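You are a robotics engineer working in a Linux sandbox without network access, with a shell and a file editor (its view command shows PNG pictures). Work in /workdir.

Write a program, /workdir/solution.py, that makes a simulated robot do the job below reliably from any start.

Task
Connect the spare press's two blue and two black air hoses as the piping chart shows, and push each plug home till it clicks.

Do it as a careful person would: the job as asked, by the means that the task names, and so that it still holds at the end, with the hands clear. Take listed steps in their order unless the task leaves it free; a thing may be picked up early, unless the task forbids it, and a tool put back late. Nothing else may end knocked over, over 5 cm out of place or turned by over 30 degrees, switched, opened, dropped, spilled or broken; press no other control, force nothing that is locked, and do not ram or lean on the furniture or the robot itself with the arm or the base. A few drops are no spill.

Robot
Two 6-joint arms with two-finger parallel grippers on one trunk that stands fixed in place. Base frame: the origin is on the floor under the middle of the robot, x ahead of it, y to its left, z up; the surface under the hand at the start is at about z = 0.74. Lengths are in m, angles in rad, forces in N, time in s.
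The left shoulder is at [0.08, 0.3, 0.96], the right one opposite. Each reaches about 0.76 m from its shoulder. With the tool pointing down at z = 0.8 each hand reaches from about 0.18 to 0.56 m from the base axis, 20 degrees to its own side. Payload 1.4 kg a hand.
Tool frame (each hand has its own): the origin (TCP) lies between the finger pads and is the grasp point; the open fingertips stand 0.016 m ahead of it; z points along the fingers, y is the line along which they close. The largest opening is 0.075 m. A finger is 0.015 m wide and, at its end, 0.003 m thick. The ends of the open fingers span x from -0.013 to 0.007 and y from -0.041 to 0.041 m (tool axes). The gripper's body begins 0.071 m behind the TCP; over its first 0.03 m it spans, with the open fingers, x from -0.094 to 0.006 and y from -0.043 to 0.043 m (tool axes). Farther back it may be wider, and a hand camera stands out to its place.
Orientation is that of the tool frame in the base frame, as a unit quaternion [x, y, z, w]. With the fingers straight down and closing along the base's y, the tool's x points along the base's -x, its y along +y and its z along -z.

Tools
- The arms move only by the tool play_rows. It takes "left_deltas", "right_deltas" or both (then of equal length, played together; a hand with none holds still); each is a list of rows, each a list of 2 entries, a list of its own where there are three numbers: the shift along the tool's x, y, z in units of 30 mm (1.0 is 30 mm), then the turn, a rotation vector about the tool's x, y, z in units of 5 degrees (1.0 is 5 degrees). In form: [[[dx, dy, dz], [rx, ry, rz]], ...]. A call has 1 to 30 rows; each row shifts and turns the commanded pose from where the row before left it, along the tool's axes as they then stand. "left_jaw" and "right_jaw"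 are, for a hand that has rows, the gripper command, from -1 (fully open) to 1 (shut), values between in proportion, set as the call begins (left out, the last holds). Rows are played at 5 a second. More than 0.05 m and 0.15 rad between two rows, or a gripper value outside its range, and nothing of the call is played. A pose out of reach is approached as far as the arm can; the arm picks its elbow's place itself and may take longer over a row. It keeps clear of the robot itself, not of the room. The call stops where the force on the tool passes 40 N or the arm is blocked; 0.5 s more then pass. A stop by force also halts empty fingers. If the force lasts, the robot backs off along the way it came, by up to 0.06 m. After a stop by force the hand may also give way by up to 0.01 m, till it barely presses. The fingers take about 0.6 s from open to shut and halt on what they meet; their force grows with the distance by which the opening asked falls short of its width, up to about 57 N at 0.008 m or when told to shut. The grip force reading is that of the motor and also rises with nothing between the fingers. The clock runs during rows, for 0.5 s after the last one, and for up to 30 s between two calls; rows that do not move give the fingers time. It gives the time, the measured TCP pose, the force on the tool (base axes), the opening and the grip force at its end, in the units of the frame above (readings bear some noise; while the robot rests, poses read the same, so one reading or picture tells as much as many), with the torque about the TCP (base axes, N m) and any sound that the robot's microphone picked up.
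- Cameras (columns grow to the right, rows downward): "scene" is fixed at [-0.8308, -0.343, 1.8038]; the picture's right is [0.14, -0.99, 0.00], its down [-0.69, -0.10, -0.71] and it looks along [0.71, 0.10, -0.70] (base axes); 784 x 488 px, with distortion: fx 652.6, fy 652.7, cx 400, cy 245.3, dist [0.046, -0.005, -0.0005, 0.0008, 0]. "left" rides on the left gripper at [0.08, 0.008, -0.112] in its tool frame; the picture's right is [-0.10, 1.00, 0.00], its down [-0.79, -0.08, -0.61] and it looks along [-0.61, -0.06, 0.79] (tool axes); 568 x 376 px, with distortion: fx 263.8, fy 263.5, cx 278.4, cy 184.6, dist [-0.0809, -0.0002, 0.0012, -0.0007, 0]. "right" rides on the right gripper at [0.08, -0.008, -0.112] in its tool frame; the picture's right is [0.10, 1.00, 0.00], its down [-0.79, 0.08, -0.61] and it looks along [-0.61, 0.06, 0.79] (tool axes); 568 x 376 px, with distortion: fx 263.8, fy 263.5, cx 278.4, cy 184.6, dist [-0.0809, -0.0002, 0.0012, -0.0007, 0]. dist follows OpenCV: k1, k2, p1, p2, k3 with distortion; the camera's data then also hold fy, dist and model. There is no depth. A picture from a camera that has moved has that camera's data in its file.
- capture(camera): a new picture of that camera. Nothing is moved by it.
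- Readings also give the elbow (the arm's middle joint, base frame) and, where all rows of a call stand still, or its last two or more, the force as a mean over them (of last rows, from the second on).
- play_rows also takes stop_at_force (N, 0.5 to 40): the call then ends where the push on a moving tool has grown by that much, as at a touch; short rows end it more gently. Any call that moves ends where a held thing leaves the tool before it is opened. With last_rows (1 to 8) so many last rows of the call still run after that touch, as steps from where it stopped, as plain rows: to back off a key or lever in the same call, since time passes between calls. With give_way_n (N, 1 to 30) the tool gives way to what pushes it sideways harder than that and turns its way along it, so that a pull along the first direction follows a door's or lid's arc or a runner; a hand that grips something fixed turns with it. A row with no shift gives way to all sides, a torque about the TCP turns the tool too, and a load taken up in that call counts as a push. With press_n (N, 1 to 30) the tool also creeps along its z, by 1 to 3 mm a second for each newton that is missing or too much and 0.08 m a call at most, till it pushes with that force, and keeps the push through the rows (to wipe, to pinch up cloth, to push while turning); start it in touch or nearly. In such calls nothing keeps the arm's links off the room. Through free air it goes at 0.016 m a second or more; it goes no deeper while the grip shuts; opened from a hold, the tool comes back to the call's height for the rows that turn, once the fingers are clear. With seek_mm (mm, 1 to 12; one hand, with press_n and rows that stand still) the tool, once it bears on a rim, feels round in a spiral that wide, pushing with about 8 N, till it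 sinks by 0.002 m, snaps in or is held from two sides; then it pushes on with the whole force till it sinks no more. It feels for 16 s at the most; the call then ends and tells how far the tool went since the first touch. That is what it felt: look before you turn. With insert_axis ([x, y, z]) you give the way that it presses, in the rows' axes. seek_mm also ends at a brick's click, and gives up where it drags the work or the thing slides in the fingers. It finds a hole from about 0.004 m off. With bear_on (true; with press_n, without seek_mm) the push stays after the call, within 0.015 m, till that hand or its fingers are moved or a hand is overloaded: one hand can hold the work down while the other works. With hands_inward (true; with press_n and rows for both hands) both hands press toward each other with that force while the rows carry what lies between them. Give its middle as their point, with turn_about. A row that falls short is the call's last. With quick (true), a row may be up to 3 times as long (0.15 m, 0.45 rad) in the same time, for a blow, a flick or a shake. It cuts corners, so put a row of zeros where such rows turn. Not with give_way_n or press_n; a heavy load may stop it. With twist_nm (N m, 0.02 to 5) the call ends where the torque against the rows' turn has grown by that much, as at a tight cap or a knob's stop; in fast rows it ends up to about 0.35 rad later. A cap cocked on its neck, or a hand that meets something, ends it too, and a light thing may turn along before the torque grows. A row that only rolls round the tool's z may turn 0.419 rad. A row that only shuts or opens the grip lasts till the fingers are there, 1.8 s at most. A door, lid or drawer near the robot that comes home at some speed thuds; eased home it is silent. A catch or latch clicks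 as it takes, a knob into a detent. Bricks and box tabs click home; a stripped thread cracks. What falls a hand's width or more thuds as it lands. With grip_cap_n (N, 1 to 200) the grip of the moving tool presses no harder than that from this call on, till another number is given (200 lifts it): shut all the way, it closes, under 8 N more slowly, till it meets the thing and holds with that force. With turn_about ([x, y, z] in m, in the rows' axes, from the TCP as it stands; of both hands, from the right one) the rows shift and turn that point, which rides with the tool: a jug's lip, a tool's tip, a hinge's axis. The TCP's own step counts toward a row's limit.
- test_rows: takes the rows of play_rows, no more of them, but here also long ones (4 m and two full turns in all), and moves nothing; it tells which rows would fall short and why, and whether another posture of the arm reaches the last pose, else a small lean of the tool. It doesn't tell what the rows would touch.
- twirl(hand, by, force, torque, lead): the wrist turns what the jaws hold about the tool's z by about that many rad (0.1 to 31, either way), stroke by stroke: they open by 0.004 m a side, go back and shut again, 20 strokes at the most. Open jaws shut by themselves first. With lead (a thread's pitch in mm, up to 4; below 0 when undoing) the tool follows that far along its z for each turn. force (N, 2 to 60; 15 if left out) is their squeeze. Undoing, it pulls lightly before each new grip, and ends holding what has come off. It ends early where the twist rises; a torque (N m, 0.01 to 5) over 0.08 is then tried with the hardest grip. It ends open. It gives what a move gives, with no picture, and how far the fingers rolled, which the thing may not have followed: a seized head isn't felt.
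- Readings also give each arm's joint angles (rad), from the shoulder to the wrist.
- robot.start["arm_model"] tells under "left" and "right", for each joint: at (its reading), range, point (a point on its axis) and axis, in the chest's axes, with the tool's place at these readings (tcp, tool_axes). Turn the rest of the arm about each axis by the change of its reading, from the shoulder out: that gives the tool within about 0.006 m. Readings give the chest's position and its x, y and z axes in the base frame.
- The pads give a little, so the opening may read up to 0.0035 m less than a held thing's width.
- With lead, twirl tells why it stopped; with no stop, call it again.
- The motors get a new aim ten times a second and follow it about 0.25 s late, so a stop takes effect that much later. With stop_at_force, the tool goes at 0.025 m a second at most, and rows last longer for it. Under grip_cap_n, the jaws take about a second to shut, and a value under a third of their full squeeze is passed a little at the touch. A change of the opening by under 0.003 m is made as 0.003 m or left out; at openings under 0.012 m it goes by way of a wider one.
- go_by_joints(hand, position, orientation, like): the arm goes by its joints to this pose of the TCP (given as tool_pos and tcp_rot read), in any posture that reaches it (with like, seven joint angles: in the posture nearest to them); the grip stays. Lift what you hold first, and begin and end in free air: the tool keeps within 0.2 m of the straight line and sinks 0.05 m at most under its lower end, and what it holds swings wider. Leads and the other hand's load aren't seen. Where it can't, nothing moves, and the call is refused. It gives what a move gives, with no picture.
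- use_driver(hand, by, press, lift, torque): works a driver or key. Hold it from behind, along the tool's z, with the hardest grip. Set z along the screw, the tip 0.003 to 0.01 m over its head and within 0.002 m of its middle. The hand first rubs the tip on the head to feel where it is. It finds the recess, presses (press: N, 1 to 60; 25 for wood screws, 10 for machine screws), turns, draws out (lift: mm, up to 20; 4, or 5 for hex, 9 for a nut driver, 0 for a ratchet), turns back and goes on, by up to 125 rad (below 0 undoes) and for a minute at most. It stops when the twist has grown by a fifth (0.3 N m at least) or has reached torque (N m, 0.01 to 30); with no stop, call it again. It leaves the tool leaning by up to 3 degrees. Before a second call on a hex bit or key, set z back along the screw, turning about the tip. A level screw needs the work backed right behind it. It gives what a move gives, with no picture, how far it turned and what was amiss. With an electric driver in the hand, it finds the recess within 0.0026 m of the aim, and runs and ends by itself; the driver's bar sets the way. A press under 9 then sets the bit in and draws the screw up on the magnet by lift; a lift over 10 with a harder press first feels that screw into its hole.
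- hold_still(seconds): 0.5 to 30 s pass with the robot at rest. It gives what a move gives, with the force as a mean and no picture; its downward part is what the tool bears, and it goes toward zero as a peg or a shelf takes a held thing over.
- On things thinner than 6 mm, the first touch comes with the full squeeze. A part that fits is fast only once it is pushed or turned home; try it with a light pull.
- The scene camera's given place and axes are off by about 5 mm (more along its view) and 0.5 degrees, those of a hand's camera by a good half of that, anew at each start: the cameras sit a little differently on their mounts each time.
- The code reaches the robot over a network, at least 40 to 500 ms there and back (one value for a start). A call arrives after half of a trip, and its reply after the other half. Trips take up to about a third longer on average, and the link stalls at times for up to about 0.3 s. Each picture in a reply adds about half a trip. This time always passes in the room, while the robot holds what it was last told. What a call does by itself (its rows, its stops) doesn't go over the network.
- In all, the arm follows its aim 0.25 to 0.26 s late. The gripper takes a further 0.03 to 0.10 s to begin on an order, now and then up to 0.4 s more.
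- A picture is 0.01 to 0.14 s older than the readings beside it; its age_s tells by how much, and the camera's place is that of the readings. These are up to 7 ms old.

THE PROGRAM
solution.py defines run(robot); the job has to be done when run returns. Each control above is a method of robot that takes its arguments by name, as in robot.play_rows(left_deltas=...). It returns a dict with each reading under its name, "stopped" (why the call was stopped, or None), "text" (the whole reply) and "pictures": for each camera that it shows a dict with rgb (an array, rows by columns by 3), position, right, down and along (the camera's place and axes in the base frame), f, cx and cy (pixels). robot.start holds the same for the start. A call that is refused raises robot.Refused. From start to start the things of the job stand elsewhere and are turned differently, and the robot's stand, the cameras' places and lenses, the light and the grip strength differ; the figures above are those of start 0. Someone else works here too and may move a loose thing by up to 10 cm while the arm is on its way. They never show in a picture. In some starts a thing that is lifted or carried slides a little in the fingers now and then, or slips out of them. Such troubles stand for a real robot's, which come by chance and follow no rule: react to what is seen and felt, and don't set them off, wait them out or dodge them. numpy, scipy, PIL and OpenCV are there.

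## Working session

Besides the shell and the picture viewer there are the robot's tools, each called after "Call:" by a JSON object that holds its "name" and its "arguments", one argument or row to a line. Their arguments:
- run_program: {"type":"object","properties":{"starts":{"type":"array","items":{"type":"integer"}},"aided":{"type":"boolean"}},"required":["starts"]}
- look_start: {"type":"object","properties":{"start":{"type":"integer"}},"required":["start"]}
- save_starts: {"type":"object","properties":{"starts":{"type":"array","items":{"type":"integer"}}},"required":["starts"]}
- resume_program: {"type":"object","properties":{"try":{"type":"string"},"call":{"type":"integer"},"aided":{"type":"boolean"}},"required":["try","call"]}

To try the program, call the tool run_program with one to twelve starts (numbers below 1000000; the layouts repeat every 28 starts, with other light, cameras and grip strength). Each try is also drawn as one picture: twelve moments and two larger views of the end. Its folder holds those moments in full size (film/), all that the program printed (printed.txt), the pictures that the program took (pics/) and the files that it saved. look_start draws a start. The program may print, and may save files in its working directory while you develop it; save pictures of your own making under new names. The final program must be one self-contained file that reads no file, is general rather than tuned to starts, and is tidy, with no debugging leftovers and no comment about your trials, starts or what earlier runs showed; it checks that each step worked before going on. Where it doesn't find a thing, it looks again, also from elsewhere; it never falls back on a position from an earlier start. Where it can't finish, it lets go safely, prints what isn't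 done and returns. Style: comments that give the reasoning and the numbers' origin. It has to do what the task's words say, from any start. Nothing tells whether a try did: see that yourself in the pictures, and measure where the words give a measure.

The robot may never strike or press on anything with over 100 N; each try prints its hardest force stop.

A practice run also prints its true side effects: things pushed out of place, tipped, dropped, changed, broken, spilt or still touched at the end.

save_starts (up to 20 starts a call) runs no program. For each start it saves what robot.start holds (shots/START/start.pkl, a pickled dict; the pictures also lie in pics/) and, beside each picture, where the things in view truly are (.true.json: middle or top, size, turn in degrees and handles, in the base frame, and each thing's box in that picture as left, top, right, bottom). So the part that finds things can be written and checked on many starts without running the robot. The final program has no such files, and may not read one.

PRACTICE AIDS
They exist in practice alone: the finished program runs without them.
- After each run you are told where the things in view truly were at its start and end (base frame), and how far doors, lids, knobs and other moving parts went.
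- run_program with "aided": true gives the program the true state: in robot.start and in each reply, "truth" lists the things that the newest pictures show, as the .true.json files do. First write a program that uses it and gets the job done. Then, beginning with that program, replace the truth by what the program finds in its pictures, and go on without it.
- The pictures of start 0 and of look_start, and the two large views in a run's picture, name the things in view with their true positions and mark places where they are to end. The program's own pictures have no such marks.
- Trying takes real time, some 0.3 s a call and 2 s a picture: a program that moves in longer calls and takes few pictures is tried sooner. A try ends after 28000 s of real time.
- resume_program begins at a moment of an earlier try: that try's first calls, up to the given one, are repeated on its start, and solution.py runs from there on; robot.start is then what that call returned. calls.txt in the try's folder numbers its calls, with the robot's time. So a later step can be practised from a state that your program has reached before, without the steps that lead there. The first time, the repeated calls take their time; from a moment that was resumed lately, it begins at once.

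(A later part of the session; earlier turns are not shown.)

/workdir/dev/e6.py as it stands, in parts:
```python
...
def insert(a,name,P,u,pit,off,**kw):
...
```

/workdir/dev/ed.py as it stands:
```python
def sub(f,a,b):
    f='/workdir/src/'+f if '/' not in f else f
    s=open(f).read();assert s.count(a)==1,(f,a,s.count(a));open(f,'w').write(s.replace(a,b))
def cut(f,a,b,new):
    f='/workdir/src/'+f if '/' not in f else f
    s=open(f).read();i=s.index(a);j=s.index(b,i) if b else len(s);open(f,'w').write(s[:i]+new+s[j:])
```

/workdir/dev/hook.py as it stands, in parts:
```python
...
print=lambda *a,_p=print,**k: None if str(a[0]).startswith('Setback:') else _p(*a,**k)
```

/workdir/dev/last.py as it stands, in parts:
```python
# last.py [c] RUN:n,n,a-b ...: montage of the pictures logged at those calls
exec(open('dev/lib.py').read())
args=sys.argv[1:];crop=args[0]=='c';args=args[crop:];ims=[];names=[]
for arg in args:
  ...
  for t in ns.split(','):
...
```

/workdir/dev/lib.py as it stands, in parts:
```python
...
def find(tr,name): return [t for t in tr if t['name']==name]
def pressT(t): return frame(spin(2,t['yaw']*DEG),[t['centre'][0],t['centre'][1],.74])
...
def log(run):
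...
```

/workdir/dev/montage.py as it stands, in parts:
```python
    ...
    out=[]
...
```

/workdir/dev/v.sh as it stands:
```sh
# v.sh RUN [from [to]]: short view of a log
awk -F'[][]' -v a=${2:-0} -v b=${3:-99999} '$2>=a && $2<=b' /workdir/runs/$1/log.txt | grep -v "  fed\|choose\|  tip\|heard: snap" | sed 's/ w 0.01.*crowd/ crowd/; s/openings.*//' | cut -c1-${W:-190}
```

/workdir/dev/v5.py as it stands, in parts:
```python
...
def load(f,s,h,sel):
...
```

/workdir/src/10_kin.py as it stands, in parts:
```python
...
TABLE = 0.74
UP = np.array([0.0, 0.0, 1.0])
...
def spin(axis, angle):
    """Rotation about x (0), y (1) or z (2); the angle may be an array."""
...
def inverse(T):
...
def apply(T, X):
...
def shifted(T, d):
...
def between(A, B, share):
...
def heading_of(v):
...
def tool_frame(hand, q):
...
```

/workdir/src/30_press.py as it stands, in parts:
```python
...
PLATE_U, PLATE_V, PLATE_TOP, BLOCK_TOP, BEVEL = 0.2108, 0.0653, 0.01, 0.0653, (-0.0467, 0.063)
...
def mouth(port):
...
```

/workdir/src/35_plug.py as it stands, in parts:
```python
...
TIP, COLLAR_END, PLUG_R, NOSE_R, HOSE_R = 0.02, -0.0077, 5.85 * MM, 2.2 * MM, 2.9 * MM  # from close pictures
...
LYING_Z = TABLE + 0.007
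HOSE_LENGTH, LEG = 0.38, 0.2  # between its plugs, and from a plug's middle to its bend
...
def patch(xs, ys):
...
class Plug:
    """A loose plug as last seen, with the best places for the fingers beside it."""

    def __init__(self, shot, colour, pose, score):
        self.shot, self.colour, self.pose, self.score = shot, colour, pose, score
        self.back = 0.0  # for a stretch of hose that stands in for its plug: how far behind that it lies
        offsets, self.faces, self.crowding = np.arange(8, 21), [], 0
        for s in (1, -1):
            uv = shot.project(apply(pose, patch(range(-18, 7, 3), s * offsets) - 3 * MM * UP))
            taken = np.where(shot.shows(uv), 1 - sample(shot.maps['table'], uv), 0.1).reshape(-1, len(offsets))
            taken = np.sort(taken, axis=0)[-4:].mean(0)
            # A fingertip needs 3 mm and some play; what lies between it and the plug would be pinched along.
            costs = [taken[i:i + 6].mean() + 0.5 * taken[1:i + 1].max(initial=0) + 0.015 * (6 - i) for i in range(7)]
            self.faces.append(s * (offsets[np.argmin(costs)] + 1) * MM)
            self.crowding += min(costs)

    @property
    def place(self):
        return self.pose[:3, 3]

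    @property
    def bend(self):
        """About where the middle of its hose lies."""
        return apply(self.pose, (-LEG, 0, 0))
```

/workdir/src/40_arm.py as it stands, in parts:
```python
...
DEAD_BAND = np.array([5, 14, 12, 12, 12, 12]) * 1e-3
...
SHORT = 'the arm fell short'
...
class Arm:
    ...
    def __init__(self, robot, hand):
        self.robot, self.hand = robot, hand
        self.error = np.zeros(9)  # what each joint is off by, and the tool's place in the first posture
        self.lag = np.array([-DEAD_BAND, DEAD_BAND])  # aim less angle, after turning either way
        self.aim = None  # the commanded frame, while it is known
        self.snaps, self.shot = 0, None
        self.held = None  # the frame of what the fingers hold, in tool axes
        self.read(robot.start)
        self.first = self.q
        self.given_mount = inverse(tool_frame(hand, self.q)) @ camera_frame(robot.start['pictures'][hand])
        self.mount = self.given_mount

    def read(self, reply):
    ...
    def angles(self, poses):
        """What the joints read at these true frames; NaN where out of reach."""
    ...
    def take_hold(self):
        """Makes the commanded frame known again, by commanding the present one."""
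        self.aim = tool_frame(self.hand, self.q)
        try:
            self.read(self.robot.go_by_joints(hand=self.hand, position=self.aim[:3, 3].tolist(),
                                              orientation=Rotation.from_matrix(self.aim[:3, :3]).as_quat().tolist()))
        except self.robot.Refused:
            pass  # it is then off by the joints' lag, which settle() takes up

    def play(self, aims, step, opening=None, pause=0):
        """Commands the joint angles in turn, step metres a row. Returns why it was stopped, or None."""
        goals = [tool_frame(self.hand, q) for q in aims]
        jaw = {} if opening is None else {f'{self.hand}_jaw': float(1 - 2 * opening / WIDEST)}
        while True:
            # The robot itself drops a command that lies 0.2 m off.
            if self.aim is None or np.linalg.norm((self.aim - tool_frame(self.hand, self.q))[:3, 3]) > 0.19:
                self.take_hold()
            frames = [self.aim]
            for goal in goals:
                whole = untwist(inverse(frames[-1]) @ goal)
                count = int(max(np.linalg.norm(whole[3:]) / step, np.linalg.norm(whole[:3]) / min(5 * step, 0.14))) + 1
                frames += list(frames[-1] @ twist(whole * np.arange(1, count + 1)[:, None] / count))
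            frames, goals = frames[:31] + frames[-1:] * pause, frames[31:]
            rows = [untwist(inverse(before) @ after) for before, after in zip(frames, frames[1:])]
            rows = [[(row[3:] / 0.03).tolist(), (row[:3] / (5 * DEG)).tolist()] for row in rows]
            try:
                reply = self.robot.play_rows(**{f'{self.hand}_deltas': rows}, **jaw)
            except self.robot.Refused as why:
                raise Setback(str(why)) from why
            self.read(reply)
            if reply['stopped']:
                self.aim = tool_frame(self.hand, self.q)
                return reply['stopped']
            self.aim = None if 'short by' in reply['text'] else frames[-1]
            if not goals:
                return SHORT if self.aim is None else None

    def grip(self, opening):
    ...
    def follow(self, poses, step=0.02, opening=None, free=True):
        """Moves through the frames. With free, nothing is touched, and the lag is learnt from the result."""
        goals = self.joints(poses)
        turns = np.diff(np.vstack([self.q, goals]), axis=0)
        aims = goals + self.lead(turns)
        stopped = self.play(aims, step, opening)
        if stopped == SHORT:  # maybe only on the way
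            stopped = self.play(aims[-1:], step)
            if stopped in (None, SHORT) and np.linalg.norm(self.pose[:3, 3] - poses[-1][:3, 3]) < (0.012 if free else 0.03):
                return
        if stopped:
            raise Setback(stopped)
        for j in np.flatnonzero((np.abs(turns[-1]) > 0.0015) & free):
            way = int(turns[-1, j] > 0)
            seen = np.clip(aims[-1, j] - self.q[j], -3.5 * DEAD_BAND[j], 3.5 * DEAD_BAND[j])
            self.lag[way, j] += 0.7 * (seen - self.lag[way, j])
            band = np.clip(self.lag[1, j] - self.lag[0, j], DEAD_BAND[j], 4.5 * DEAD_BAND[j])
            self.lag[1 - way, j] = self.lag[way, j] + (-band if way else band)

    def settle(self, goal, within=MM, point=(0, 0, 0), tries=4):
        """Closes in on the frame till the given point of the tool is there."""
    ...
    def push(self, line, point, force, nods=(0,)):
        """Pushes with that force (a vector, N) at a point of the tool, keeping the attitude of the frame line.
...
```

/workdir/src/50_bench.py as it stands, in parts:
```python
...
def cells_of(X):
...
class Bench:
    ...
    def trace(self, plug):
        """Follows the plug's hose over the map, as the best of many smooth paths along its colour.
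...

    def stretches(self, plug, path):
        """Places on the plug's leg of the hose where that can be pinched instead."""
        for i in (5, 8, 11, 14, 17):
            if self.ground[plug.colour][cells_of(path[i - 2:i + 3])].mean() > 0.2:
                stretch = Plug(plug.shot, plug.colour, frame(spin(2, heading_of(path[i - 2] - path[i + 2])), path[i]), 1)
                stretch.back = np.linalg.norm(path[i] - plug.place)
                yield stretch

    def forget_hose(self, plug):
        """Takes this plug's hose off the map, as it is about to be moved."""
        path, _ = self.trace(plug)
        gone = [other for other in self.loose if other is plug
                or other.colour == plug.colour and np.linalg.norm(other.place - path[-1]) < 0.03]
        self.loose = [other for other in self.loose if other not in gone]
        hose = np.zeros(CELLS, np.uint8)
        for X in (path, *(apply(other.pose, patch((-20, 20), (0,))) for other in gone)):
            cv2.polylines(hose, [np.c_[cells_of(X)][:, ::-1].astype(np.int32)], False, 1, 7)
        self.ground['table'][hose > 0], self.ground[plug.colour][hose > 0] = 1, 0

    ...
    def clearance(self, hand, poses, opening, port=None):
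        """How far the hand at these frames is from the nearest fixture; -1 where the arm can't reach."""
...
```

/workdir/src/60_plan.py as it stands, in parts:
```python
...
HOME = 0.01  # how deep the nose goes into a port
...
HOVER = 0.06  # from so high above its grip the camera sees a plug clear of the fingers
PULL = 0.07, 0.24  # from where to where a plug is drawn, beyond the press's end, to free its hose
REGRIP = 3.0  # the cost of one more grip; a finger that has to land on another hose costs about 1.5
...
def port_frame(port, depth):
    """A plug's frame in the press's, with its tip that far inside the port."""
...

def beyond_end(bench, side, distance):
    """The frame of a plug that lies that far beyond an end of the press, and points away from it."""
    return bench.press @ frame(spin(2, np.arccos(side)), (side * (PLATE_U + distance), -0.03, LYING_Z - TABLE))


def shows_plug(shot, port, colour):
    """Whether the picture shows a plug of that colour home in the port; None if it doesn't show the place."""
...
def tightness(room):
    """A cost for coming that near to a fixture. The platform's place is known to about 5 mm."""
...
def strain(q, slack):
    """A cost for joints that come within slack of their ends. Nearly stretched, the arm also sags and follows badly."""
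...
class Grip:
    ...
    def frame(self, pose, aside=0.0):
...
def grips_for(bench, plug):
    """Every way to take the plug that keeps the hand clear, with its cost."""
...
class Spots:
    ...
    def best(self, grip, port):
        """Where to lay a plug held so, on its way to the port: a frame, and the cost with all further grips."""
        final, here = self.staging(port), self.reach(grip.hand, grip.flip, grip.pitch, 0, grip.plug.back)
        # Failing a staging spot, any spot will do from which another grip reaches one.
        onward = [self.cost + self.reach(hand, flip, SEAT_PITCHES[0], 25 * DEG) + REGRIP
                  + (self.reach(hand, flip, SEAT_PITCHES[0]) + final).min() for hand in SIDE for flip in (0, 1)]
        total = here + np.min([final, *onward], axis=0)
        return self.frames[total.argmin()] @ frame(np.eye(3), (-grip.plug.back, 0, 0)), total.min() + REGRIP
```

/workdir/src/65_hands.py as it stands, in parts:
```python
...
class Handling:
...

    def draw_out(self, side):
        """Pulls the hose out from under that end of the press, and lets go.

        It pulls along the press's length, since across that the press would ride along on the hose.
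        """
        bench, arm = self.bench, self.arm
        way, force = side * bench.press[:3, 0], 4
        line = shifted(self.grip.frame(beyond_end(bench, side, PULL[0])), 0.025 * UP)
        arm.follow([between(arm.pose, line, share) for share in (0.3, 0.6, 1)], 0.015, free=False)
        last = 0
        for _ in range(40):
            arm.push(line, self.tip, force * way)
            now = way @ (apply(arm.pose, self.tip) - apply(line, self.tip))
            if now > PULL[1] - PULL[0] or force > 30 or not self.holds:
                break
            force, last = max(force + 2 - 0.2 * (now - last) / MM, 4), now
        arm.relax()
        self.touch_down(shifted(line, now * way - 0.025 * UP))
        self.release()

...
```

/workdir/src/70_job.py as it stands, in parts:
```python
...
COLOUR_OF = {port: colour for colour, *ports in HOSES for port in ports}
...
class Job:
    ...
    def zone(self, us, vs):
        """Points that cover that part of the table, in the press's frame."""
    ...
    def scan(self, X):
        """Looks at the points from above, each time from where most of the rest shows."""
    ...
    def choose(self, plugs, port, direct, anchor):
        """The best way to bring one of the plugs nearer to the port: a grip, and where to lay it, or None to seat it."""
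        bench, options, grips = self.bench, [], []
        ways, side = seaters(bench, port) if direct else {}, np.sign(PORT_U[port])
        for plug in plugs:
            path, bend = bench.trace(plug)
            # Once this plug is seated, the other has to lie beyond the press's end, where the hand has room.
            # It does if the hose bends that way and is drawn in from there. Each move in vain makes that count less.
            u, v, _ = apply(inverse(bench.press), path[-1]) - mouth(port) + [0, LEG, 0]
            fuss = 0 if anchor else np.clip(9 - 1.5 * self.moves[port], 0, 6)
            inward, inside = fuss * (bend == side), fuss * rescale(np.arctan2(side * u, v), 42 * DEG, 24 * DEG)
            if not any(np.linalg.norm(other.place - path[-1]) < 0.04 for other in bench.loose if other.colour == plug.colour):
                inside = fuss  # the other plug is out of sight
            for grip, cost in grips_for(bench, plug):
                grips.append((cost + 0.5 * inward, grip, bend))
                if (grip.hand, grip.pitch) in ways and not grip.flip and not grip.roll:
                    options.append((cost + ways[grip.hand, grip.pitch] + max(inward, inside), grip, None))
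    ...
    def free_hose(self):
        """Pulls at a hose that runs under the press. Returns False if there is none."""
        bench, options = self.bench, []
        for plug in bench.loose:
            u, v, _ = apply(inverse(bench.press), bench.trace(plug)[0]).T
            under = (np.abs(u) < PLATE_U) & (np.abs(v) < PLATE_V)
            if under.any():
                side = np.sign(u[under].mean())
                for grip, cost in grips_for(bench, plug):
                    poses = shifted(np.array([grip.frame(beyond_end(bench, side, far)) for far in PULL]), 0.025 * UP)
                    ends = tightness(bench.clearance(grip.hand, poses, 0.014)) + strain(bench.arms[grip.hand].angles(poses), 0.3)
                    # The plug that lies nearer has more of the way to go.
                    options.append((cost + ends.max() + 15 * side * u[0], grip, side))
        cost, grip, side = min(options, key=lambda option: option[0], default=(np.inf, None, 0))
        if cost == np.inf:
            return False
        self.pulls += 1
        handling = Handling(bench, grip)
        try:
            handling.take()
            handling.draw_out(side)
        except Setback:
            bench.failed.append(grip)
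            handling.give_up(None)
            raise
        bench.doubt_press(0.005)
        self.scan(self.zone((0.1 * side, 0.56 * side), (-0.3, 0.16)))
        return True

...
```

Call:
{"name": "run_program", "arguments": {
  "starts": [4,18,20,24,11,14],
  "aided": true
}}

```text
start 4: the program ran to its end; ended at 1579 s after 1064 calls; force stops 0; side effects: none; picture: runs/047_start4/film.png
truly, at the start (base frame, m): blue air hose middle [0.313, -0.256, 0.746]; blue hose plug middle [0.205, -0.295, 0.747], turned -73.0 degrees; blue hose plug middle [0.2, -0.256, 0.747], turned -66.0 degrees; blue air hose middle [0.518, -0.182, 0.749]; blue hose plug middle [0.589, -0.102, 0.747], turned -35.0 degrees; blue hose plug middle [0.613, -0.13, 0.748], turned -53.0 degrees; black air hose middle [0.388, 0.409, 0.744]; black hose plug middle [0.5, 0.43, 0.747], turned 87.0 degrees; black hose plug middle [0.5, 0.388, 0.747], turned 79.0 degrees; black air hose middle [0.368, 0.28, 0.744]; black hose plug middle [0.466, 0.337, 0.747], turned 107.0 degrees; black hose plug middle [0.479, 0.298, 0.747], turned 99.0 degrees; spare press middle [0.506, 0.043, 0.787], turned -98.0 degrees
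truly, at the end (base frame, m): blue air hose middle [0.355, 0.182, 0.77]; blue hose plug middle [0.444, 0.104, 0.786], turned 75.0 degrees; blue hose plug middle [0.461, 0.23, 0.786], turned 83.0 degrees; blue air hose middle [0.341, -0.015, 0.785]; blue hose plug middle [0.412, -0.124, 0.786], turned 75.0 degrees; blue hose plug middle [0.439, 0.069, 0.786], turned 84.0 degrees; black air hose middle [0.355, 0.126, 0.77]; black hose plug middle [0.434, 0.037, 0.785], turned 75.0 degrees; black hose plug middle [0.456, 0.191, 0.785], turned 84.0 degrees; black air hose middle [0.322, -0.029, 0.771]; black hose plug middle [0.417, -0.085, 0.785], turned 76.0 degrees; black hose plug middle [0.43, 0.002, 0.786], turned 83.0 degrees; spare press middle [0.507, 0.043, 0.787], turned -98.0 degrees
a pose is out of reach
All eight plugs have clicked home.
cpu 91 moves 5 shift [ 0. -6. -2.]

start 18: the program ran to its end; ended at 3507 s after 2836 calls; force stops 0; side effects: none; picture: runs/047_start18/film.png
truly, at the start (base frame, m): blue air hose middle [-0.04, -0.552, 0.747]; blue hose plug middle [-0.152, -0.525, 0.747], turned -118.0 degrees; blue hose plug middle [-0.132, -0.489, 0.747], turned -126.0 degrees; blue air hose middle [0.116, -0.523, 0.744]; blue hose plug middle [0.001, -0.525, 0.747], turned -86.0 degrees; blue hose plug middle [0.008, -0.486, 0.747], turned -89.0 degrees; black air hose middle [0.493, -0.056, 0.746]; black hose plug middle [0.588, -0.12, 0.747], turned 43.0 degrees; black hose plug middle [0.559, -0.148, 0.747], turned 35.0 degrees; black air hose middle [0.418, -0.065, 0.744]; black hose plug middle [0.495, -0.149, 0.747], turned 28.0 degrees; black hose plug middle [0.46, -0.17, 0.747], turned 22.0 degrees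; spare press middle [0.279, -0.438, 0.789], turned -137.0 degrees; piping chart middle [0.486, -0.559, 0.873], turned -130.0 degrees
truly, at the end (base frame, m): blue air hose middle [-0.035, -0.688, 0.745]; blue hose plug middle [-0.106, -0.604, 0.747], turned 49.0 degrees; blue hose plug middle [-0.092, -0.597, 0.747], turned 37.0 degrees; blue air hose middle [0.262, -0.306, 0.751]; blue hose plug middle [0.336, -0.3, 0.758], turned 62.0 degrees; blue hose plug middle [0.291, -0.214, 0.748], turned 137.0 degrees; black air hose middle [0.469, -0.103, 0.744]; black hose plug middle [0.58, -0.112, 0.747], turned 74.0 degrees; black hose plug middle [0.576, -0.126, 0.747], turned 78.0 degrees; black air hose middle [0.113, -0.494, 0.769]; black hose plug middle [0.058, -0.619, 0.75], turned -52.0 degrees; black hose plug middle [0.238, -0.464, 0.748], turned 36.0 degrees; spare press middle [0.311, -0.488, 0.787], turned -120.0 degrees; piping chart middle [0.491, -0.56, 0.873], turned -129.0 degrees
Not done: black plug in port LEFT B, black plug in port 3, black plug in port RIGHT B, black plug in port 4, blue plug in port LEFT A, blue plug in port 1, blue plug in port RIGHT A, blue plug in port 2
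cpu 161 moves 6 shift [17. 12. 58.]

start 20: the program ran to its end; ended at 1584 s after 1005 calls; force stops 0; side effects: none; picture: runs/047_start20/film.png
truly, at the start (base frame, m): blue air hose middle [-0.049, -0.499, 0.744]; blue hose plug middle [-0.148, -0.442, 0.747], turned -134.0 degrees; blue hose plug middle [-0.122, -0.412, 0.747], turned -141.0 degrees; blue air hose middle [0.088, -0.589, 0.745]; blue hose plug middle [-0.025, -0.569, 0.747], turned -119.0 degrees; blue hose plug middle [-0.011, -0.532, 0.747], turned 11.0 degrees; black air hose middle [0.375, -0.022, 0.744]; black hose plug middle [0.488, -0.028, 0.747], turned 74.0 degrees; black hose plug middle [0.479, -0.068, 0.747], turned 66.0 degrees; black air hose middle [0.357, -0.106, 0.744]; black hose plug middle [0.468, -0.128, 0.747], turned 66.0 degrees; black hose plug middle [0.453, -0.166, 0.747], turned 58.0 degrees; spare press middle [0.272, -0.431, 0.789], turned -123.0 degrees; piping chart middle [0.445, -0.609, 0.873], turned -138.0 degrees
truly, at the end (base frame, m): blue air hose middle [0.134, -0.434, 0.78]; blue hose plug middle [0.147, -0.56, 0.786], turned 30.0 degrees; blue hose plug middle [0.26, -0.401, 0.786], turned 58.0 degrees; blue air hose middle [0.264, -0.246, 0.774]; blue hose plug middle [0.28, -0.371, 0.786], turned -130.0 degrees; blue hose plug middle [0.354, -0.267, 0.785], turned 43.0 degrees; black air hose middle [0.21, -0.311, 0.773]; black hose plug middle [0.241, -0.427, 0.785], turned 48.0 degrees; black hose plug middle [0.33, -0.3, 0.785], turned 58.0 degrees; black air hose middle [0.116, -0.426, 0.772]; black hose plug middle [0.17, -0.527, 0.786], turned 49.0 degrees; black hose plug middle [0.221, -0.456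, 0.785], turned 53.0 degrees; spare press middle [0.308, -0.454, 0.787], turned -125.0 degrees; piping chart middle [0.445, -0.609, 0.873], turned -138.0 degrees
All eight plugs have clicked home.
cpu 72 moves 4 shift [-2.  3. 46.]

start 24: the program ran to its end; ended at 1777 s after 1130 calls; force stops 0; side effects: none; picture: runs/047_start24/film.png
truly, at the start (base frame, m): blue air hose middle [0.358, -0.359, 0.744]; blue hose plug middle [0.246, -0.372, 0.747], turned -97.0 degrees; blue hose plug middle [0.249, -0.33, 0.747], turned -105.0 degrees; blue air hose middle [0.42, -0.225, 0.744]; blue hose plug middle [0.325, -0.287, 0.747], turned -72.0 degrees; blue hose plug middle [0.309, -0.251, 0.747], turned -78.0 degrees; black air hose middle [0.388, 0.409, 0.744]; black hose plug middle [0.5, 0.43, 0.747], turned 87.0 degrees; black hose plug middle [0.5, 0.389, 0.747], turned 80.0 degrees; black air hose middle [0.358, 0.3, 0.744]; black hose plug middle [0.466, 0.334, 0.747], turned 94.0 degrees; black hose plug middle [0.471, 0.292, 0.747], turned 86.0 degrees; spare press middle [0.506, 0.03, 0.789], turned -79.0 degrees
truly, at the end (base frame, m): blue air hose middle [0.322, 0.109, 0.772]; blue hose plug middle [0.428, 0.067, 0.786], turned 97.0 degrees; blue hose plug middle [0.404, 0.193, 0.786], turned 102.0 degrees; blue air hose middle [0.298, -0.205, 0.762]; blue hose plug middle [0.472, -0.16, 0.785], turned -67.0 degrees; black air hose middle [0.335, 0.058, 0.775]; black hose plug middle [0.44, 0.001, 0.786], turned 96.0 degrees; black hose plug middle [0.411, 0.153, 0.785], turned 103.0 degrees; black air hose middle [0.353, -0.094, 0.774]; black hose plug middle [0.463, -0.12, 0.786], turned 95.0 degrees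; black hose plug middle [0.447, -0.034, 0.785], turned 101.0 degrees
Not done: blue plug in port 2
cpu 108 moves 4 shift [ 1. -0. -2.]

start 11: the program ran to its end; ended at 2024 s after 1032 calls; force stops 0; side effects: none; picture: runs/047_start11/film.png
truly, at the start (base frame, m): blue air hose middle [0.36, 0.161, 0.744]; blue hose plug middle [0.293, 0.07, 0.747], turned -50.0 degrees; blue hose plug middle [0.264, 0.101, 0.747], turned -58.0 degrees; blue air hose middle [0.501, 0.175, 0.745]; blue hose plug middle [0.412, 0.107, 0.747], turned -66.0 degrees; blue hose plug middle [0.395, 0.139, 0.747], turned -69.0 degrees; black air hose middle [-0.058, 0.516, 0.744]; black hose plug middle [-0.004, 0.616, 0.747], turned 137.0 degrees; black hose plug middle [0.03, 0.589, 0.747], turned 129.0 degrees; black air hose middle [-0.025, 0.577, 0.748]; black hose plug middle [0.028, 0.676, 0.747], turned 138.0 degrees; black hose plug middle [0.061, 0.652, 0.747], turned 132.0 degrees; spare press middle [0.245, 0.467, 0.787], turned -54.0 degrees; piping chart middle [0.455, 0.575, 0.873], turned -42.0 degrees
truly, at the end (base frame, m): blue air hose middle [0.079, 0.478, 0.768]; blue hose plug middle [0.192, 0.486, 0.786], turned 123.0 degrees; blue hose plug middle [0.114, 0.587, 0.786], turned 130.0 degrees; blue air hose middle [0.207, 0.327, 0.783]; blue hose plug middle [0.333, 0.304, 0.786], turned 123.0 degrees; blue hose plug middle [0.214, 0.458, 0.786], turned 130.0 degrees; black air hose middle [0.116, 0.439, 0.772]; black hose plug middle [0.234, 0.432, 0.785], turned 123.0 degrees; black hose plug middle [0.139, 0.555, 0.785], turned 130.0 degrees; black air hose middle [0.195, 0.316, 0.78]; black hose plug middle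 [0.308, 0.335, 0.786], turned 123.0 degrees; black hose plug middle [0.255, 0.405, 0.785], turned 128.0 degrees; spare press middle [0.279, 0.488, 0.787], turned -52.0 degrees; piping chart middle [0.458, 0.577, 0.873], turned -42.0 degrees
All eight plugs have clicked home.
cpu 87 moves 4 shift [ 2.  2. 41.]

start 14: the program ran to its end; ended at 3140 s after 1966 calls; force stops 0; side effects: none; picture: runs/047_start14/film.png
truly, at the start (base frame, m): blue air hose middle [-0.002, -0.52, 0.747]; blue hose plug middle [-0.102, -0.465, 0.747], turned -132.0 degrees; blue hose plug middle [-0.074, -0.436, 0.747], turned -140.0 degrees; blue air hose middle [0.037, -0.56, 0.747]; blue hose plug middle [-0.066, -0.509, 0.747], turned -131.0 degrees; blue hose plug middle [-0.038, -0.479, 0.747], turned -138.0 degrees; black air hose middle [0.493, -0.056, 0.744]; black hose plug middle [0.587, -0.12, 0.747], turned 42.0 degrees; black hose plug middle [0.557, -0.15, 0.747], turned 34.0 degrees; black air hose middle [0.386, -0.106, 0.744]; black hose plug middle [0.489, -0.154, 0.747], turned 52.0 degrees; black hose plug middle [0.465, -0.187, 0.747], turned 44.0 degrees; spare press middle [0.275, -0.437, 0.787], turned -129.0 degrees; piping chart middle [0.441, -0.594, 0.873], turned -135.0 degrees
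truly, at the end (base frame, m): blue air hose middle [0.147, -0.634, 0.753]; blue hose plug middle [0.044, -0.588, 0.747], turned -129.0 degrees; blue hose plug middle [0.074, -0.545, 0.747], turned -135.0 degrees; blue air hose middle [0.396, -0.143, 0.744]; blue hose plug middle [0.482, -0.038, 0.747], turned 134.0 degrees; blue hose plug middle [0.51, -0.215, 0.747], turned 58.0 degrees; black air hose middle [0.202, -0.321, 0.773]; black hose plug middle [0.235, -0.435, 0.786], turned 51.0 degrees; black hose plug middle [0.322, -0.307, 0.785], turned 58.0 degrees; black air hose middle [0.11, -0.442, 0.768]; black hose plug middle [0.216, -0.465, 0.786], turned -123.0 degrees; black hose plug middle [0.167, -0.537, 0.786], turned -128.0 degrees; spare press middle [0.303, -0.462, 0.787], turned -124.0 degrees; piping chart middle [0.445, -0.596, 0.873], turned -134.0 degrees
Not done: blue plug in port LEFT A, blue plug in port 1, blue plug in port RIGHT A, blue plug in port 2
cpu 171 moves 24 shift [ 5.  1. 40.]
```

```bash
cd /workdir; for s in 18 24 14; do echo == $s; grep -a "SETBACK\|shoved\|seat \|PINCH" runs/047_start$s/log.txt | sed "s/\['.*', '\(.*', '.*\)'\] openings.*/<\1/; s/SETBACK //" | cut -c1-90 | tr '\n' '|' | cut -c1-2300; echo; done
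```

```text
== 18
[156] the fingers hold no plug, or more than one <free_hose', 'take|[450] seat RIGHT B|[571] the plug does not go into port RIGHT B <bring', 'seat|[647] seat RIGHT B|[768] the plug does not go into port RIGHT B <bring', 'seat|[824] seat RIGHT B|[945] the plug does not go into port RIGHT B <bring', 'seat|[1012] seat RIGHT B|[1132] the plug does not go into port RIGHT B <bring', 'seat|[1287] seat LEFT A|[1294] the plug sits badly in the fingers <seat', 'line_up|[1464] seat LEFT A|[1471] the plug sits badly in the fingers <seat', 'line_up|[1560] seat LEFT A|[1567] the plug sits badly in the fingers <seat', 'line_up|[1655] seat LEFT A|[1662] the plug sits badly in the fingers <seat', 'line_up|[1800] seat LEFT A|[1827] the plug sits badly in the fingers <seat', 'line_up|[2054] seat RIGHT B|[2174] the plug does not go into port RIGHT B <bring', 'seat|[2262] seat RIGHT B|[2269] the plug sits badly in the fingers <seat', 'line_up|[2355] seat RIGHT B|[2362] the plug sits badly in the fingers <seat', 'line_up|[2452] seat RIGHT B|[2459] the plug sits badly in the fingers <seat', 'line_up|[2509] seat RIGHT B|[2629] the plug does not go into port RIGHT B <bring', 'seat|[2709] seat LEFT A|[2830] the plug does not go into port LEFT A <bring', 'seat|

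== 24
[165] seat RIGHT B|[238] seat 4|[306] seat LEFT B|[367] seat 3|[506] the plug does not show in the fingers <bring', 'take|[616] seat LEFT A|[697] seat 1|[803] seat RIGHT A|[851] no plug can be taken <bring', 'choose|[871] no plug can be taken <bring', 'choose|[889] no plug can be taken <bring', 'choose|[909] no plug can be taken <bring', 'choose|[929] no plug can be taken <bring', 'choose|[949] no plug can be taken <bring', 'choose|[969] no plug can be taken <bring', 'choose|[989] no plug can be taken <bring', 'choose|[1009] no plug can be taken <bring', 'choose|[1029] no plug can be taken <bring', 'choose|[1049] no plug can be taken <bring', 'choose|[1069] no plug can be taken <bring', 'choose|[1089] no plug can be taken <bring', 'choose|[1109] no plug can be taken <bring', 'choose|[1129] no plug can be taken <bring', 'choose|

== 14
[114] shoved RIGHT A 0.03 F 18.1365 moved [ 4.5  0.1 13.7] err [-0.2  3.8] room [13, 13, 1|[138] shoved LEFT A 0.0223 F 19.5448 moved [ 0.7 -1.5 23.6] err [-0.5  3.8] room [13, 13, |[162] shoved RIGHT A 0.0203 F 19.1463 moved [ 5.7 -1.3 36.1] err [-0.9  4.8] room [13, 13,|[275] seat RIGHT B|[282] the plug sits badly in the fingers <seat', 'line_up|[334] seat RIGHT B|[404] seat 4|[422] the plug does not go into port 4 <bring', 'seat|[497] seat 4|[568] seat LEFT B|[633] seat 3|[662] the plug sits badly in the fingers <seat', 'line_up|[711] seat 3|[741] the plug does not go into port 3 <bring', 'seat|[824] seat 3|
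```

```bash
cd /workdir; W=175 sh dev/v.sh 047_start18 0 450 | grep -a "take\|pushes\|lay\|held\|room" | cut -c1-150 | head -24; awk -F'[][]' '$2>=450 && $2<=500' runs/047_start18/log.txt | cut -c1-120 | head -16
```

```text
[37] take blue (235,-148,-141) right flip 0 pitch 18 roll -10 crowd 0.01
[63]  held [-6.7 -0.1 15.3] tilt -0.3 true (1, 0.782) crowd 0.02
[89]   pushes 4:-5.3/-2 7:-2.0/-1 8:-0.9/-0 10:0.8/-0 12:4.0/0 13:6.8/0 15:11.6/1 16:15.0/-0 17:21.8/1 18:27.8/-1 18:36.4/1 19:39.9/-2 20:41.3/-1 22:4
[106] take blue (278,-123,-143) right flip 0 pitch 18 roll 0 crowd 1.15
[156] SETBACK the fingers hold no plug, or more than one ['run', 'work', 'prepare', 'free_hose', 'take'] 
[177] take blue (286,-124,-134) right flip 0 pitch 12 roll 0 crowd 1.74
[222]  held [-6.2 -0.2 11.8] tilt 1.9 true (2, 0.78) crowd 1.18
[248]   pushes 4:51.4/8 4:58.9/1 5:61.1/-0 6:63.0/-1 8:65.6/0 9:69.1/1 10:72.1/1 12:78.9/1 13:86.4/2 13:96.2/3 13:105.8/4 13:115.2/6 13:124.4/5 13:131
[268] take blue (399,-29,-66) right flip 0 pitch 18 roll 0 crowd 0.62
[288]  held [-3.6  0.2 11.6] tilt -6.5 true (-7, 0.777) crowd 0.00
[308]   pushes 4:45.2/12 4:88.2/19 4:124.0/17 4:138.3/8 4:141.3/3 5:142.6/4 7:144.4/2 9:145.6/2 11:146.8/2 12:147.1/2 14:147.3/2 16:147.5/2 18:147.8/2
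[328] room wanted (0.03, 0.048)
[328] take black (-366,-40,-17) right flip 0 pitch 12 roll 0 crowd 0.07
[365]  held [-8.  -0.  12.7] tilt 1.0 true (2, 0.762) crowd 0.00
[365] lay (437,-130,-90) (True,)
[394] take black (283,-258,-173) right flip 0 pitch 12 roll 0 crowd 0.00
[450]  held [-7.1  0.1 12.6] tilt 4.7 true (5, 0.787) crowd 0.00
[450]  held [-7.1  0.1 12.6] tilt 4.7 true (5, 0.787) w 0.012 bias [-0.3 -0.   0.4] faces [ 15. -15.] crowd 0.00
[450] seat RIGHT B
[454]   tip [  4.7 -20.9  41.1] [ 0. -1.]   true [  4.5 -23.6  46.9] dir [ 1. -0.] press [ 293. -464.]
[456]   tip [  2.7 -19.7  15.8] [-0. -1.]   true [  3.2 -22.1  20.9] dir [ 1. -0.] press [ 293. -464.]
[458]   tip [  8.7 -11.4  -1.1] [-0. -0.]   true [  9.5 -13.5   4.2] dir [2. 1.] press [ 293. -464.]
[462]   tip [ 9.2 -1.2  0.6] [1. 1.]   true [10.1 -4.3  6.9] dir [3. 3.] press [ 293. -464.]
[466]   tip [5.5 1.  0.7] [0. 1.]   true [ 6.8 -1.8  5.9] dir [3. 3.] press [ 293. -464.]
[470]   tip [ 6.   2.3 -0.9] [0. 1.]   true [ 6.9 -0.4  4.9] dir [3. 3.] press [ 293. -464.]
[474]   fed [ 5.9  2.7 -0.4]
[477]   SLID [-0.   1.   0.5  0.3  0.3 -0.8]
[477]   tip [16.8  2.4 -2.7] [0. 2.]   true [17.9 -0.8  4.3] dir [4. 4.] press [ 293. -464.]
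[481]   tip [9.7 3.2 0. ] [-0.  2.]   true [10.9 -0.1  6.3] dir [4. 4.] press [ 293. -464.]
[485]   tip [8.6 3.5 1.4] [0. 2.]   true [10.2  0.7  8.6] dir [4. 5.] press [ 293. -464.]
[489]   tip [9.3 5.2 0.6] [0. 2.]   true [10.7  2.   7.6] dir [5. 5.] press [ 293. -464.]
[493]   fed [9.3 5.9 0.8]
[496]   SLID [-0.   1.9 -0.  -0.2 -0.1 -0.1]
```

```bash
cd /workdir; grep -a "pushes" runs/047_start18/log.txt | head -3 | cut -c1-520; python3 dev/last.py 047_start18:450,458,466,481 >/dev/null; python3 -c "
import cv2;a=cv2.imread('/tmp/a.png');print(a.shape);cv2.imwrite('/tmp/a.png',cv2.resize(a,None,fx=900/a.shape[1],fy=900/a.shape[1],interpolation=cv2.INTER_AREA))"
```

```text
[89]   pushes 4:-5.3/-2 7:-2.0/-1 8:-0.9/-0 10:0.8/-0 12:4.0/0 13:6.8/0 15:11.6/1 16:15.0/-0 17:21.8/1 18:27.8/-1 18:36.4/1 19:39.9/-2 20:41.3/-1 22:47.0/1 23:48.5/-0 24:51.6/-0 26:56.7/1 27:63.0/1 27:72.3/2 28:86.1/5 27:95.1/3 27:98.0/0 28:100.2/1 30:106.0/2 31:104.4/-0B
[248]   pushes 4:51.4/8 4:58.9/1 5:61.1/-0 6:63.0/-1 8:65.6/0 9:69.1/1 10:72.1/1 12:78.9/1 13:86.4/2 13:96.2/3 13:105.8/4 13:115.2/6 13:124.4/5 13:131.5/5 14:139.2/6 14:142.6/4 16:144.2/4 17:145.1/4 19:146.0/5 21:146.7/5 23:147.7/5 25:142.0/2B 28:143.6/3B 30:143.5/4B 32:143.6/8B
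[308]   pushes 4:45.2/12 4:88.2/19 4:124.0/17 4:138.3/8 4:141.3/3 5:142.6/4 7:144.4/2 9:145.6/2 11:146.8/2 12:147.1/2 14:147.3/2 16:147.5/2 18:147.8/2 20:148.4/2 22:148.9/1 24:142.7/-5B 27:142.1/0B 29:143.7/-1B 31:144.1/3B
(542, 1227, 3)
```

View /tmp/a.png

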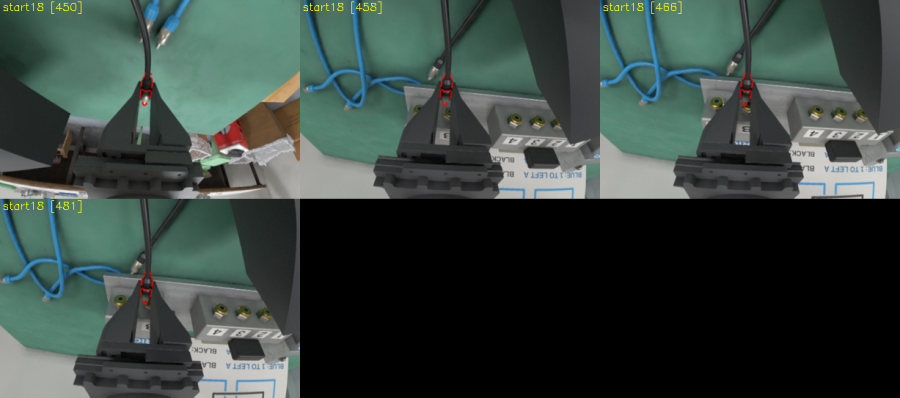

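```bash
cd /workdir; cat > /tmp/t.py <<'E'
import sys;sys.path.insert(0,'/workdir/dev')
from lib import *
M=[m for m in pickle.load(open('runs/047_start18/moves.pkl','rb')) if m['hand']=='right']
for lo,hi in ((0,63),(90,222),(249,288),(309,450),(450,600),(1200,1400),(2500,2800)):
    R=np.array([m['aims'][-1]-m['q1'] for m in M if lo<=m['n']<hi and m['by']=='follow' and m['free']])*1e3
    print(lo,len(R),np.percentile(R,10,axis=0).round(),np.percentile(R,90,axis=0).round())
E
python3 /tmp/t.py; awk -F'[][]' '$2>=86 && $2<=310' runs/047_start18/log.txt | grep -a " > " | cut -c1-200 | head -8
```

```text
0 20 [ -6. -24. -18. -15. -14. -24.] [ 5. 19. 12. 15.  8. 18.]
90 54 [ -6. -28. -53.  57.  16. -29.] [16. 20. 10. 90. 41. 20.]
249 14 [ -5.  -7. -46.  34.   2. -36.] [ 4. 36. 26. 78. 29. 10.]
309 56 [ -7. -46. -94.  55. -25. -23.] [ 8. 43. 13. 93. 56.  8.]
450 84 [  7. -31. -43.  72.  35. -40.] [ 25.   5. -13.  92.  53. -13.]
1200 77 [ -23.  -75. -135.   75.   38.  -33.] [  6.   1. -56. 115.  73.  13.]
2500 163 [  2. -85. -73.  87.  16. -44.] [ 32.   8. -20. 116.  77.  -2.]
```

```bash
cd /workdir; python3 dev/near.py 047_start18:92-108:26:-6 047_start18:250-270:26:-6 047_start18:310-330:26:-6 047_start24:851-900:10:-15;  python3 -c "
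import cv2;a=cv2.imread('/tmp/a.png');cv2.imwrite('/tmp/a.png',cv2.resize(a,None,fx=.8,fy=.8,interpolation=cv2.INTER_AREA))"; cat > /tmp/t.py <<'E'
import sys;sys.path.insert(0,'/workdir/dev')
from lib import *
for r in ('047_start18',):
    last=None;P0=None
    for e in log(r):
        p=find(e['truth'] or [],'spare press')
        if not p: continue
        P=pressT(p[0]);P0=P if P0 is None else P0
        k=(p[0]['centre'][2],*(apply(inverse(P0)@P,(.18,0,0))[:2]*1e3).round(),p[0]['yaw'])
        if last is None or k[0]!=last[0] or np.abs(np.subtract(k,last)[1:3]).max()>8: print(e['n'],*k,end=' | ');last=k
E
python3 /tmp/t.py; W=200 sh dev/v.sh 047_start24 760 852 | grep -a "scan\|take\|lay"
```

```text
1 0.789 180.0 0.0 -137.0 | 100 0.789 184.0 53.0 -129.0 | 1210 0.787 183.0 111.0 -120.0 | [764] lay (239,-280,74) (True,)
[786] scan u(247,-284,62)0.1
[786] take blue (247,-284,62) right flip 0 pitch 12 roll 0 crowd 0.10
[851] scan 
```

View /tmp/a.png

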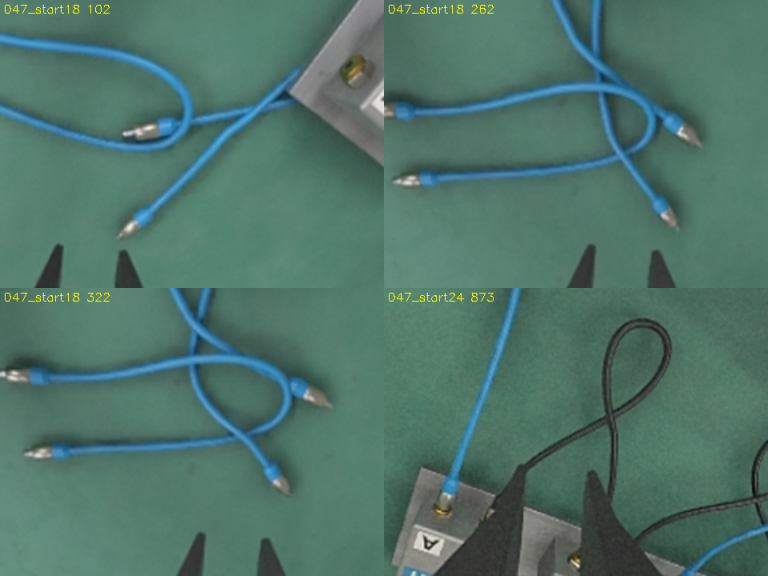

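```bash
cd /workdir; cat > /tmp/e.py <<'E'
exec(open('/workdir/dev/ed.py').read())
# --- keep the commanded frame known
sub('40_arm.py',"""        self.aim = None  # the commanded frame, while it is known
""","""        self.aim, self.aim_known = None, False  # the commanded frame, and whether that is beyond doubt
""")
sub('40_arm.py',"""        self.aim = tool_frame(self.hand, self.q)
        try:
            self.read(self.robot.go_by_joints(hand=self.hand, position=self.aim[:3, 3].tolist(),
                                              orientation=Rotation.from_matrix(self.aim[:3, :3]).as_quat().tolist()))
        except self.robot.Refused:
            pass  # it is then off by the joints' lag, which settle() takes up
""","""        here = tool_frame(self.hand, self.q)
        try:
            self.read(self.robot.go_by_joints(hand=self.hand, position=here[:3, 3].tolist(),
                                              orientation=Rotation.from_matrix(here[:3, :3]).as_quat().tolist()))
            self.aim, self.aim_known = here, True
        except self.robot.Refused:  # it is tried again before the next move
            self.aim = here if self.aim is None else self.aim
""")
sub('40_arm.py',"""            if self.aim is None or np.linalg.norm((self.aim - tool_frame(self.hand, self.q))[:3, 3]) > 0.19:
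                self.take_hold()
""","""            if not self.aim_known:
                self.take_hold()
""")
sub('40_arm.py',"""            # The robot itself drops a command that lies 0.2 m off.
""","")
sub('40_arm.py',"""            if reply['stopped']:
                self.aim = tool_frame(self.hand, self.q)
                return reply['stopped']
            self.aim = None if 'short by' in reply['text'] else frames[-1]
            if not goals:
                return SHORT if self.aim is None else None
""","""            self.aim, stopped = frames[-1], reply['stopped'] or (SHORT if 'short by' in reply['text'] else None)
            if stopped:
                self.aim, self.aim_known = None, False
            if reply['stopped'] or not goals:
                return stopped
""")
sub('40_arm.py',"""        for j in np.flatnonzero((np.abs(turns[-1]) > 0.0015) & free):""","""        if free and (np.abs(aims[-1] - self.q) > 4.5 * DEAD_BAND).any():  # more than friction accounts for
            self.aim_known = False
            return
        for j in np.flatnonzero((np.abs(turns[-1]) > 0.0015) & free):""")
# --- stretches of hose
sub('35_plug.py',"""        self.back = 0.0  # for a stretch of hose that stands in for its plug: how far behind that it lies
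""","")
sub('35_plug.py','''    """A loose plug as last seen, with the best places for the fingers beside it."""
''','''    """A loose plug as last seen, with the best places for the fingers beside it."""

    back, slack = 0.0, HOSE_LENGTH
''')
open('/workdir/src/35_plug.py','a').write('''

class Stretch:
    """A piece of hose that is taken in place of its plug, which lies that far along it."""

    faces, score = (0.013, -0.013), 1

    def __init__(self, colour, pose, far, crowding):
        self.colour, self.pose, self.place, self.crowding = colour, pose, pose[:3, 3], crowding
        self.back = min(far + TIP, 0.17)  # behind the plug, as far as the hose is straight
        self.slack = HOSE_LENGTH - far  # to its other plug
''')
cut('50_bench.py',"    def stretches(","    def forget_hose(",'''    def stretches(self, colour, path):
        """Places at which a hose can be pinched. The path begins at the plug that is to be moved by that."""
        for i in range(5, 33, 3):
            pose = frame(spin(2, heading_of(path[i - 2] - path[i + 2])), path[i])
            beside = apply(pose, patch(range(-24, 5, 4), (-17, -14, -11, -8, 8, 11, 14, 17)))
            if self.ground[colour][cells_of(path[i - 2:i + 3])].mean() > 0.2:
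                yield Stretch(colour, pose, 0.008 * i, 4 * (1 - self.ground['table'][cells_of(beside)].mean()))

''')
sub('60_plan.py',"""        total = here + np.min([final, *onward], axis=0)
        return self.frames[total.argmin()] @ frame(np.eye(3), (-grip.plug.back, 0, 0)), total.min() + REGRIP""","""        total, held = here + np.min([final, *onward], axis=0), self.frames @ frame(np.eye(3), (-grip.plug.back, 0, 0))
        if self.anchor is not None:
            span = np.linalg.norm(held[:, :3, 3] - apply(self.bench.press, mouth(self.anchor)), axis=1)
            total[span > 0.03 + 0.85 * grip.plug.slack] = np.inf
        return held[total.argmin()], total.min() + REGRIP""")
sub('70_job.py',"""            for plug in plugs:
                path, bend = bench.trace(plug)
                grips += [(cost + REGRIP + 10 * stretch.back, grip, bend) for stretch in bench.stretches(plug, path)
                          for grip, cost in grips_for(bench, stretch)]
""","""            hoses = [bench.trace(plug) for plug in plugs]
            if anchor and not plugs:  # the loose end is out of sight, so the hose is followed from its port
                seated = bench.press @ port_frame(anchor, HOME)
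                seated[2, 3] = LYING_Z
                hoses = [(bench.trace(Stretch(COLOUR_OF[port], seated, 0, 0))[0][::-1], 0)]
            grips += [(cost + REGRIP + 20 * (HOSE_LENGTH - stretch.slack), grip, bend) for path, bend in hoses
                      for stretch in bench.stretches(COLOUR_OF[port], path) for grip, cost in grips_for(bench, stretch)]
""")
# --- pull the outer leg first, in line with where the hose is held
sub('60_plan.py',"""def beyond_end(bench, side, distance):
    \"\"\"The frame of a plug that lies that far beyond an end of the press, and points away from it.\"\"\"
    return bench.press @ frame(spin(2, np.arccos(side)), (side * (PLATE_U + distance), -0.03, LYING_Z - TABLE))


""","")
sub('60_plan.py',"PULL = 0.07, 0.24  # from where to where a plug is drawn, beyond the press's end, to free its hose","PULL = 0.19  # how far a plug is drawn to bring its hose out from under the press")
cut('65_hands.py',"    def draw_out(","        last = 0\n",'''    def draw_out(self, start):
        """Takes the plug to that frame, pulls it straight on with as much force as it takes, and lets go."""
        arm, way, force = self.arm, start[:3, 0], 4
        line = shifted(self.grip.frame(start), 0.025 * UP)
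        arm.follow([between(arm.pose, line, share) for share in (0.3, 0.6, 1)], 0.015, free=False)
''')
sub('65_hands.py',"""            arm.push(line, self.tip, force * way)
            now = way @ (apply(arm.pose, self.tip) - apply(line, self.tip))
            if now > PULL[1] - PULL[0] or force > 30 or not self.holds:""","""            stopped = arm.push(line, self.tip, force * way)
            now = way @ (apply(arm.pose, self.tip) - apply(line, self.tip))
            if now > PULL or force > 23 or stopped or not self.holds:""")
cut('70_job.py',"            if under.any():","        if cost == np.inf:",'''            side = np.sign(u[0])
            if under.any() and side * u[0] < PLATE_U + PULL:
                # It is pulled along the press's length, since across that the press would ride along on the hose.
                start = bench.press @ frame(spin(2, np.arccos(side)), (side * (PLATE_U + 0.07), v[under].max() - 0.025, LYING_Z - TABLE))
                for grip, cost in grips_for(bench, plug):
                    poses = shifted(grip.frame(start), np.outer((0, PULL), start[:3, 0]) + 0.025 * UP)
                    ends = tightness(bench.clearance(grip.hand, poses, 0.014)) + strain(bench.arms[grip.hand].angles(poses), 0.3)
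                    # The outer leg comes first: drawn across it, the inner one would jam.
                    options.append((cost + ends.max() - 60 * (side * u + v)[under.argmax()], grip, start))
        cost, grip, start = min(options, key=lambda option: option[0], default=(np.inf, None, None))
''')
sub('70_job.py',"handling.draw_out(side)","handling.draw_out(start)")
sub('70_job.py',"""        self.scan(self.zone((0.1 * side, 0.56 * side), (-0.3, 0.16)))
""","""        X = self.zone((-0.56, 0.56), (-0.3, 0.16))
        self.scan(X[np.linalg.norm(X - start[:3, 3], axis=1) < 0.27])
""")
E
python3 /tmp/e.py; sh dev/build.sh; W=230 sh dev/v.sh 047_start14 870 1300 | grep -a "scan\|take\|lay" | sed 's/ roll 0//; s/pitch //; s/(True,)//' | head -24
```

```text
[882] lay (-319,0,-14) 
[912] scan u(185,-320,172)0.2 u(-322,-2,0)0.2 u(196,-143,168)0.0 u(249,-145,174)0.0 u(-482,-137,86)0.1
[912] take blue (-322,-2,0) right flip 0 12 crowd 0.19
[931] lay (-319,39,-14) 
[954] scan u(185,-320,172)0.2 u(196,-143,168)0.0 u(249,-145,174)0.0 u(-488,-80,78)0.1 u(-316,37,-2)0.5
[954] take blue (-316,37,-2) right flip 0 12 crowd 0.53
[975] lay (-439,-240,150) 
[1002] scan u(185,-320,172)0.2 u(196,-143,168)0.0 u(249,-145,174)0.0 u(-438,-243,147)0.2 u(-275,-218,-144)0.4
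[1002] take blue (-438,-243,147) right flip 0 12 crowd 0.17
[1034] lay (-319,0,-15) 
[1062] scan u(185,-320,172)0.2 u(196,-143,168)0.0 u(249,-145,174)0.0 u(-485,-229,117)0.2 u(-329,-3,-2)0.2
[1062] take blue (-329,-3,-2) right flip 0 12 crowd 0.15
[1081] lay (-320,39,-14) 
[1104] scan u(185,-320,172)0.2 u(196,-143,168)0.0 u(249,-145,174)0.0 u(-483,-77,78)0.1 u(-322,40,0)0.5
[1104] take blue (-483,-77,78) right flip 0 24 crowd 0.13
[1124] lay (-440,-199,149) 
[1150] scan u(185,-320,172)0.2 u(196,-143,168)0.0 u(249,-145,174)0.0 u(-461,0,63)0.3 u(-437,-192,136)0.4
[1151] take blue (-461,0,63) right flip 0 24 crowd 0.26
[1171] lay (-320,39,0) 
[1193] scan u(185,-320,172)0.2 u(196,-143,168)0.0 u(249,-145,174)0.0 u(-318,34,12)0.5 u(-446,-87,84)0.4
[1193] take blue (-446,-87,84) right flip 0 18 crowd 0.40
[1210] lay (-439,-199,150) 
[1236] scan u(185,-320,172)0.2 u(196,-143,168)0.0 u(249,-145,174)0.0 u(-465,2,65)0.2 u(-433,-193,138)0.4
[1237] take blue (-465,2,65) right flip 0 24 crowd 0.25
```

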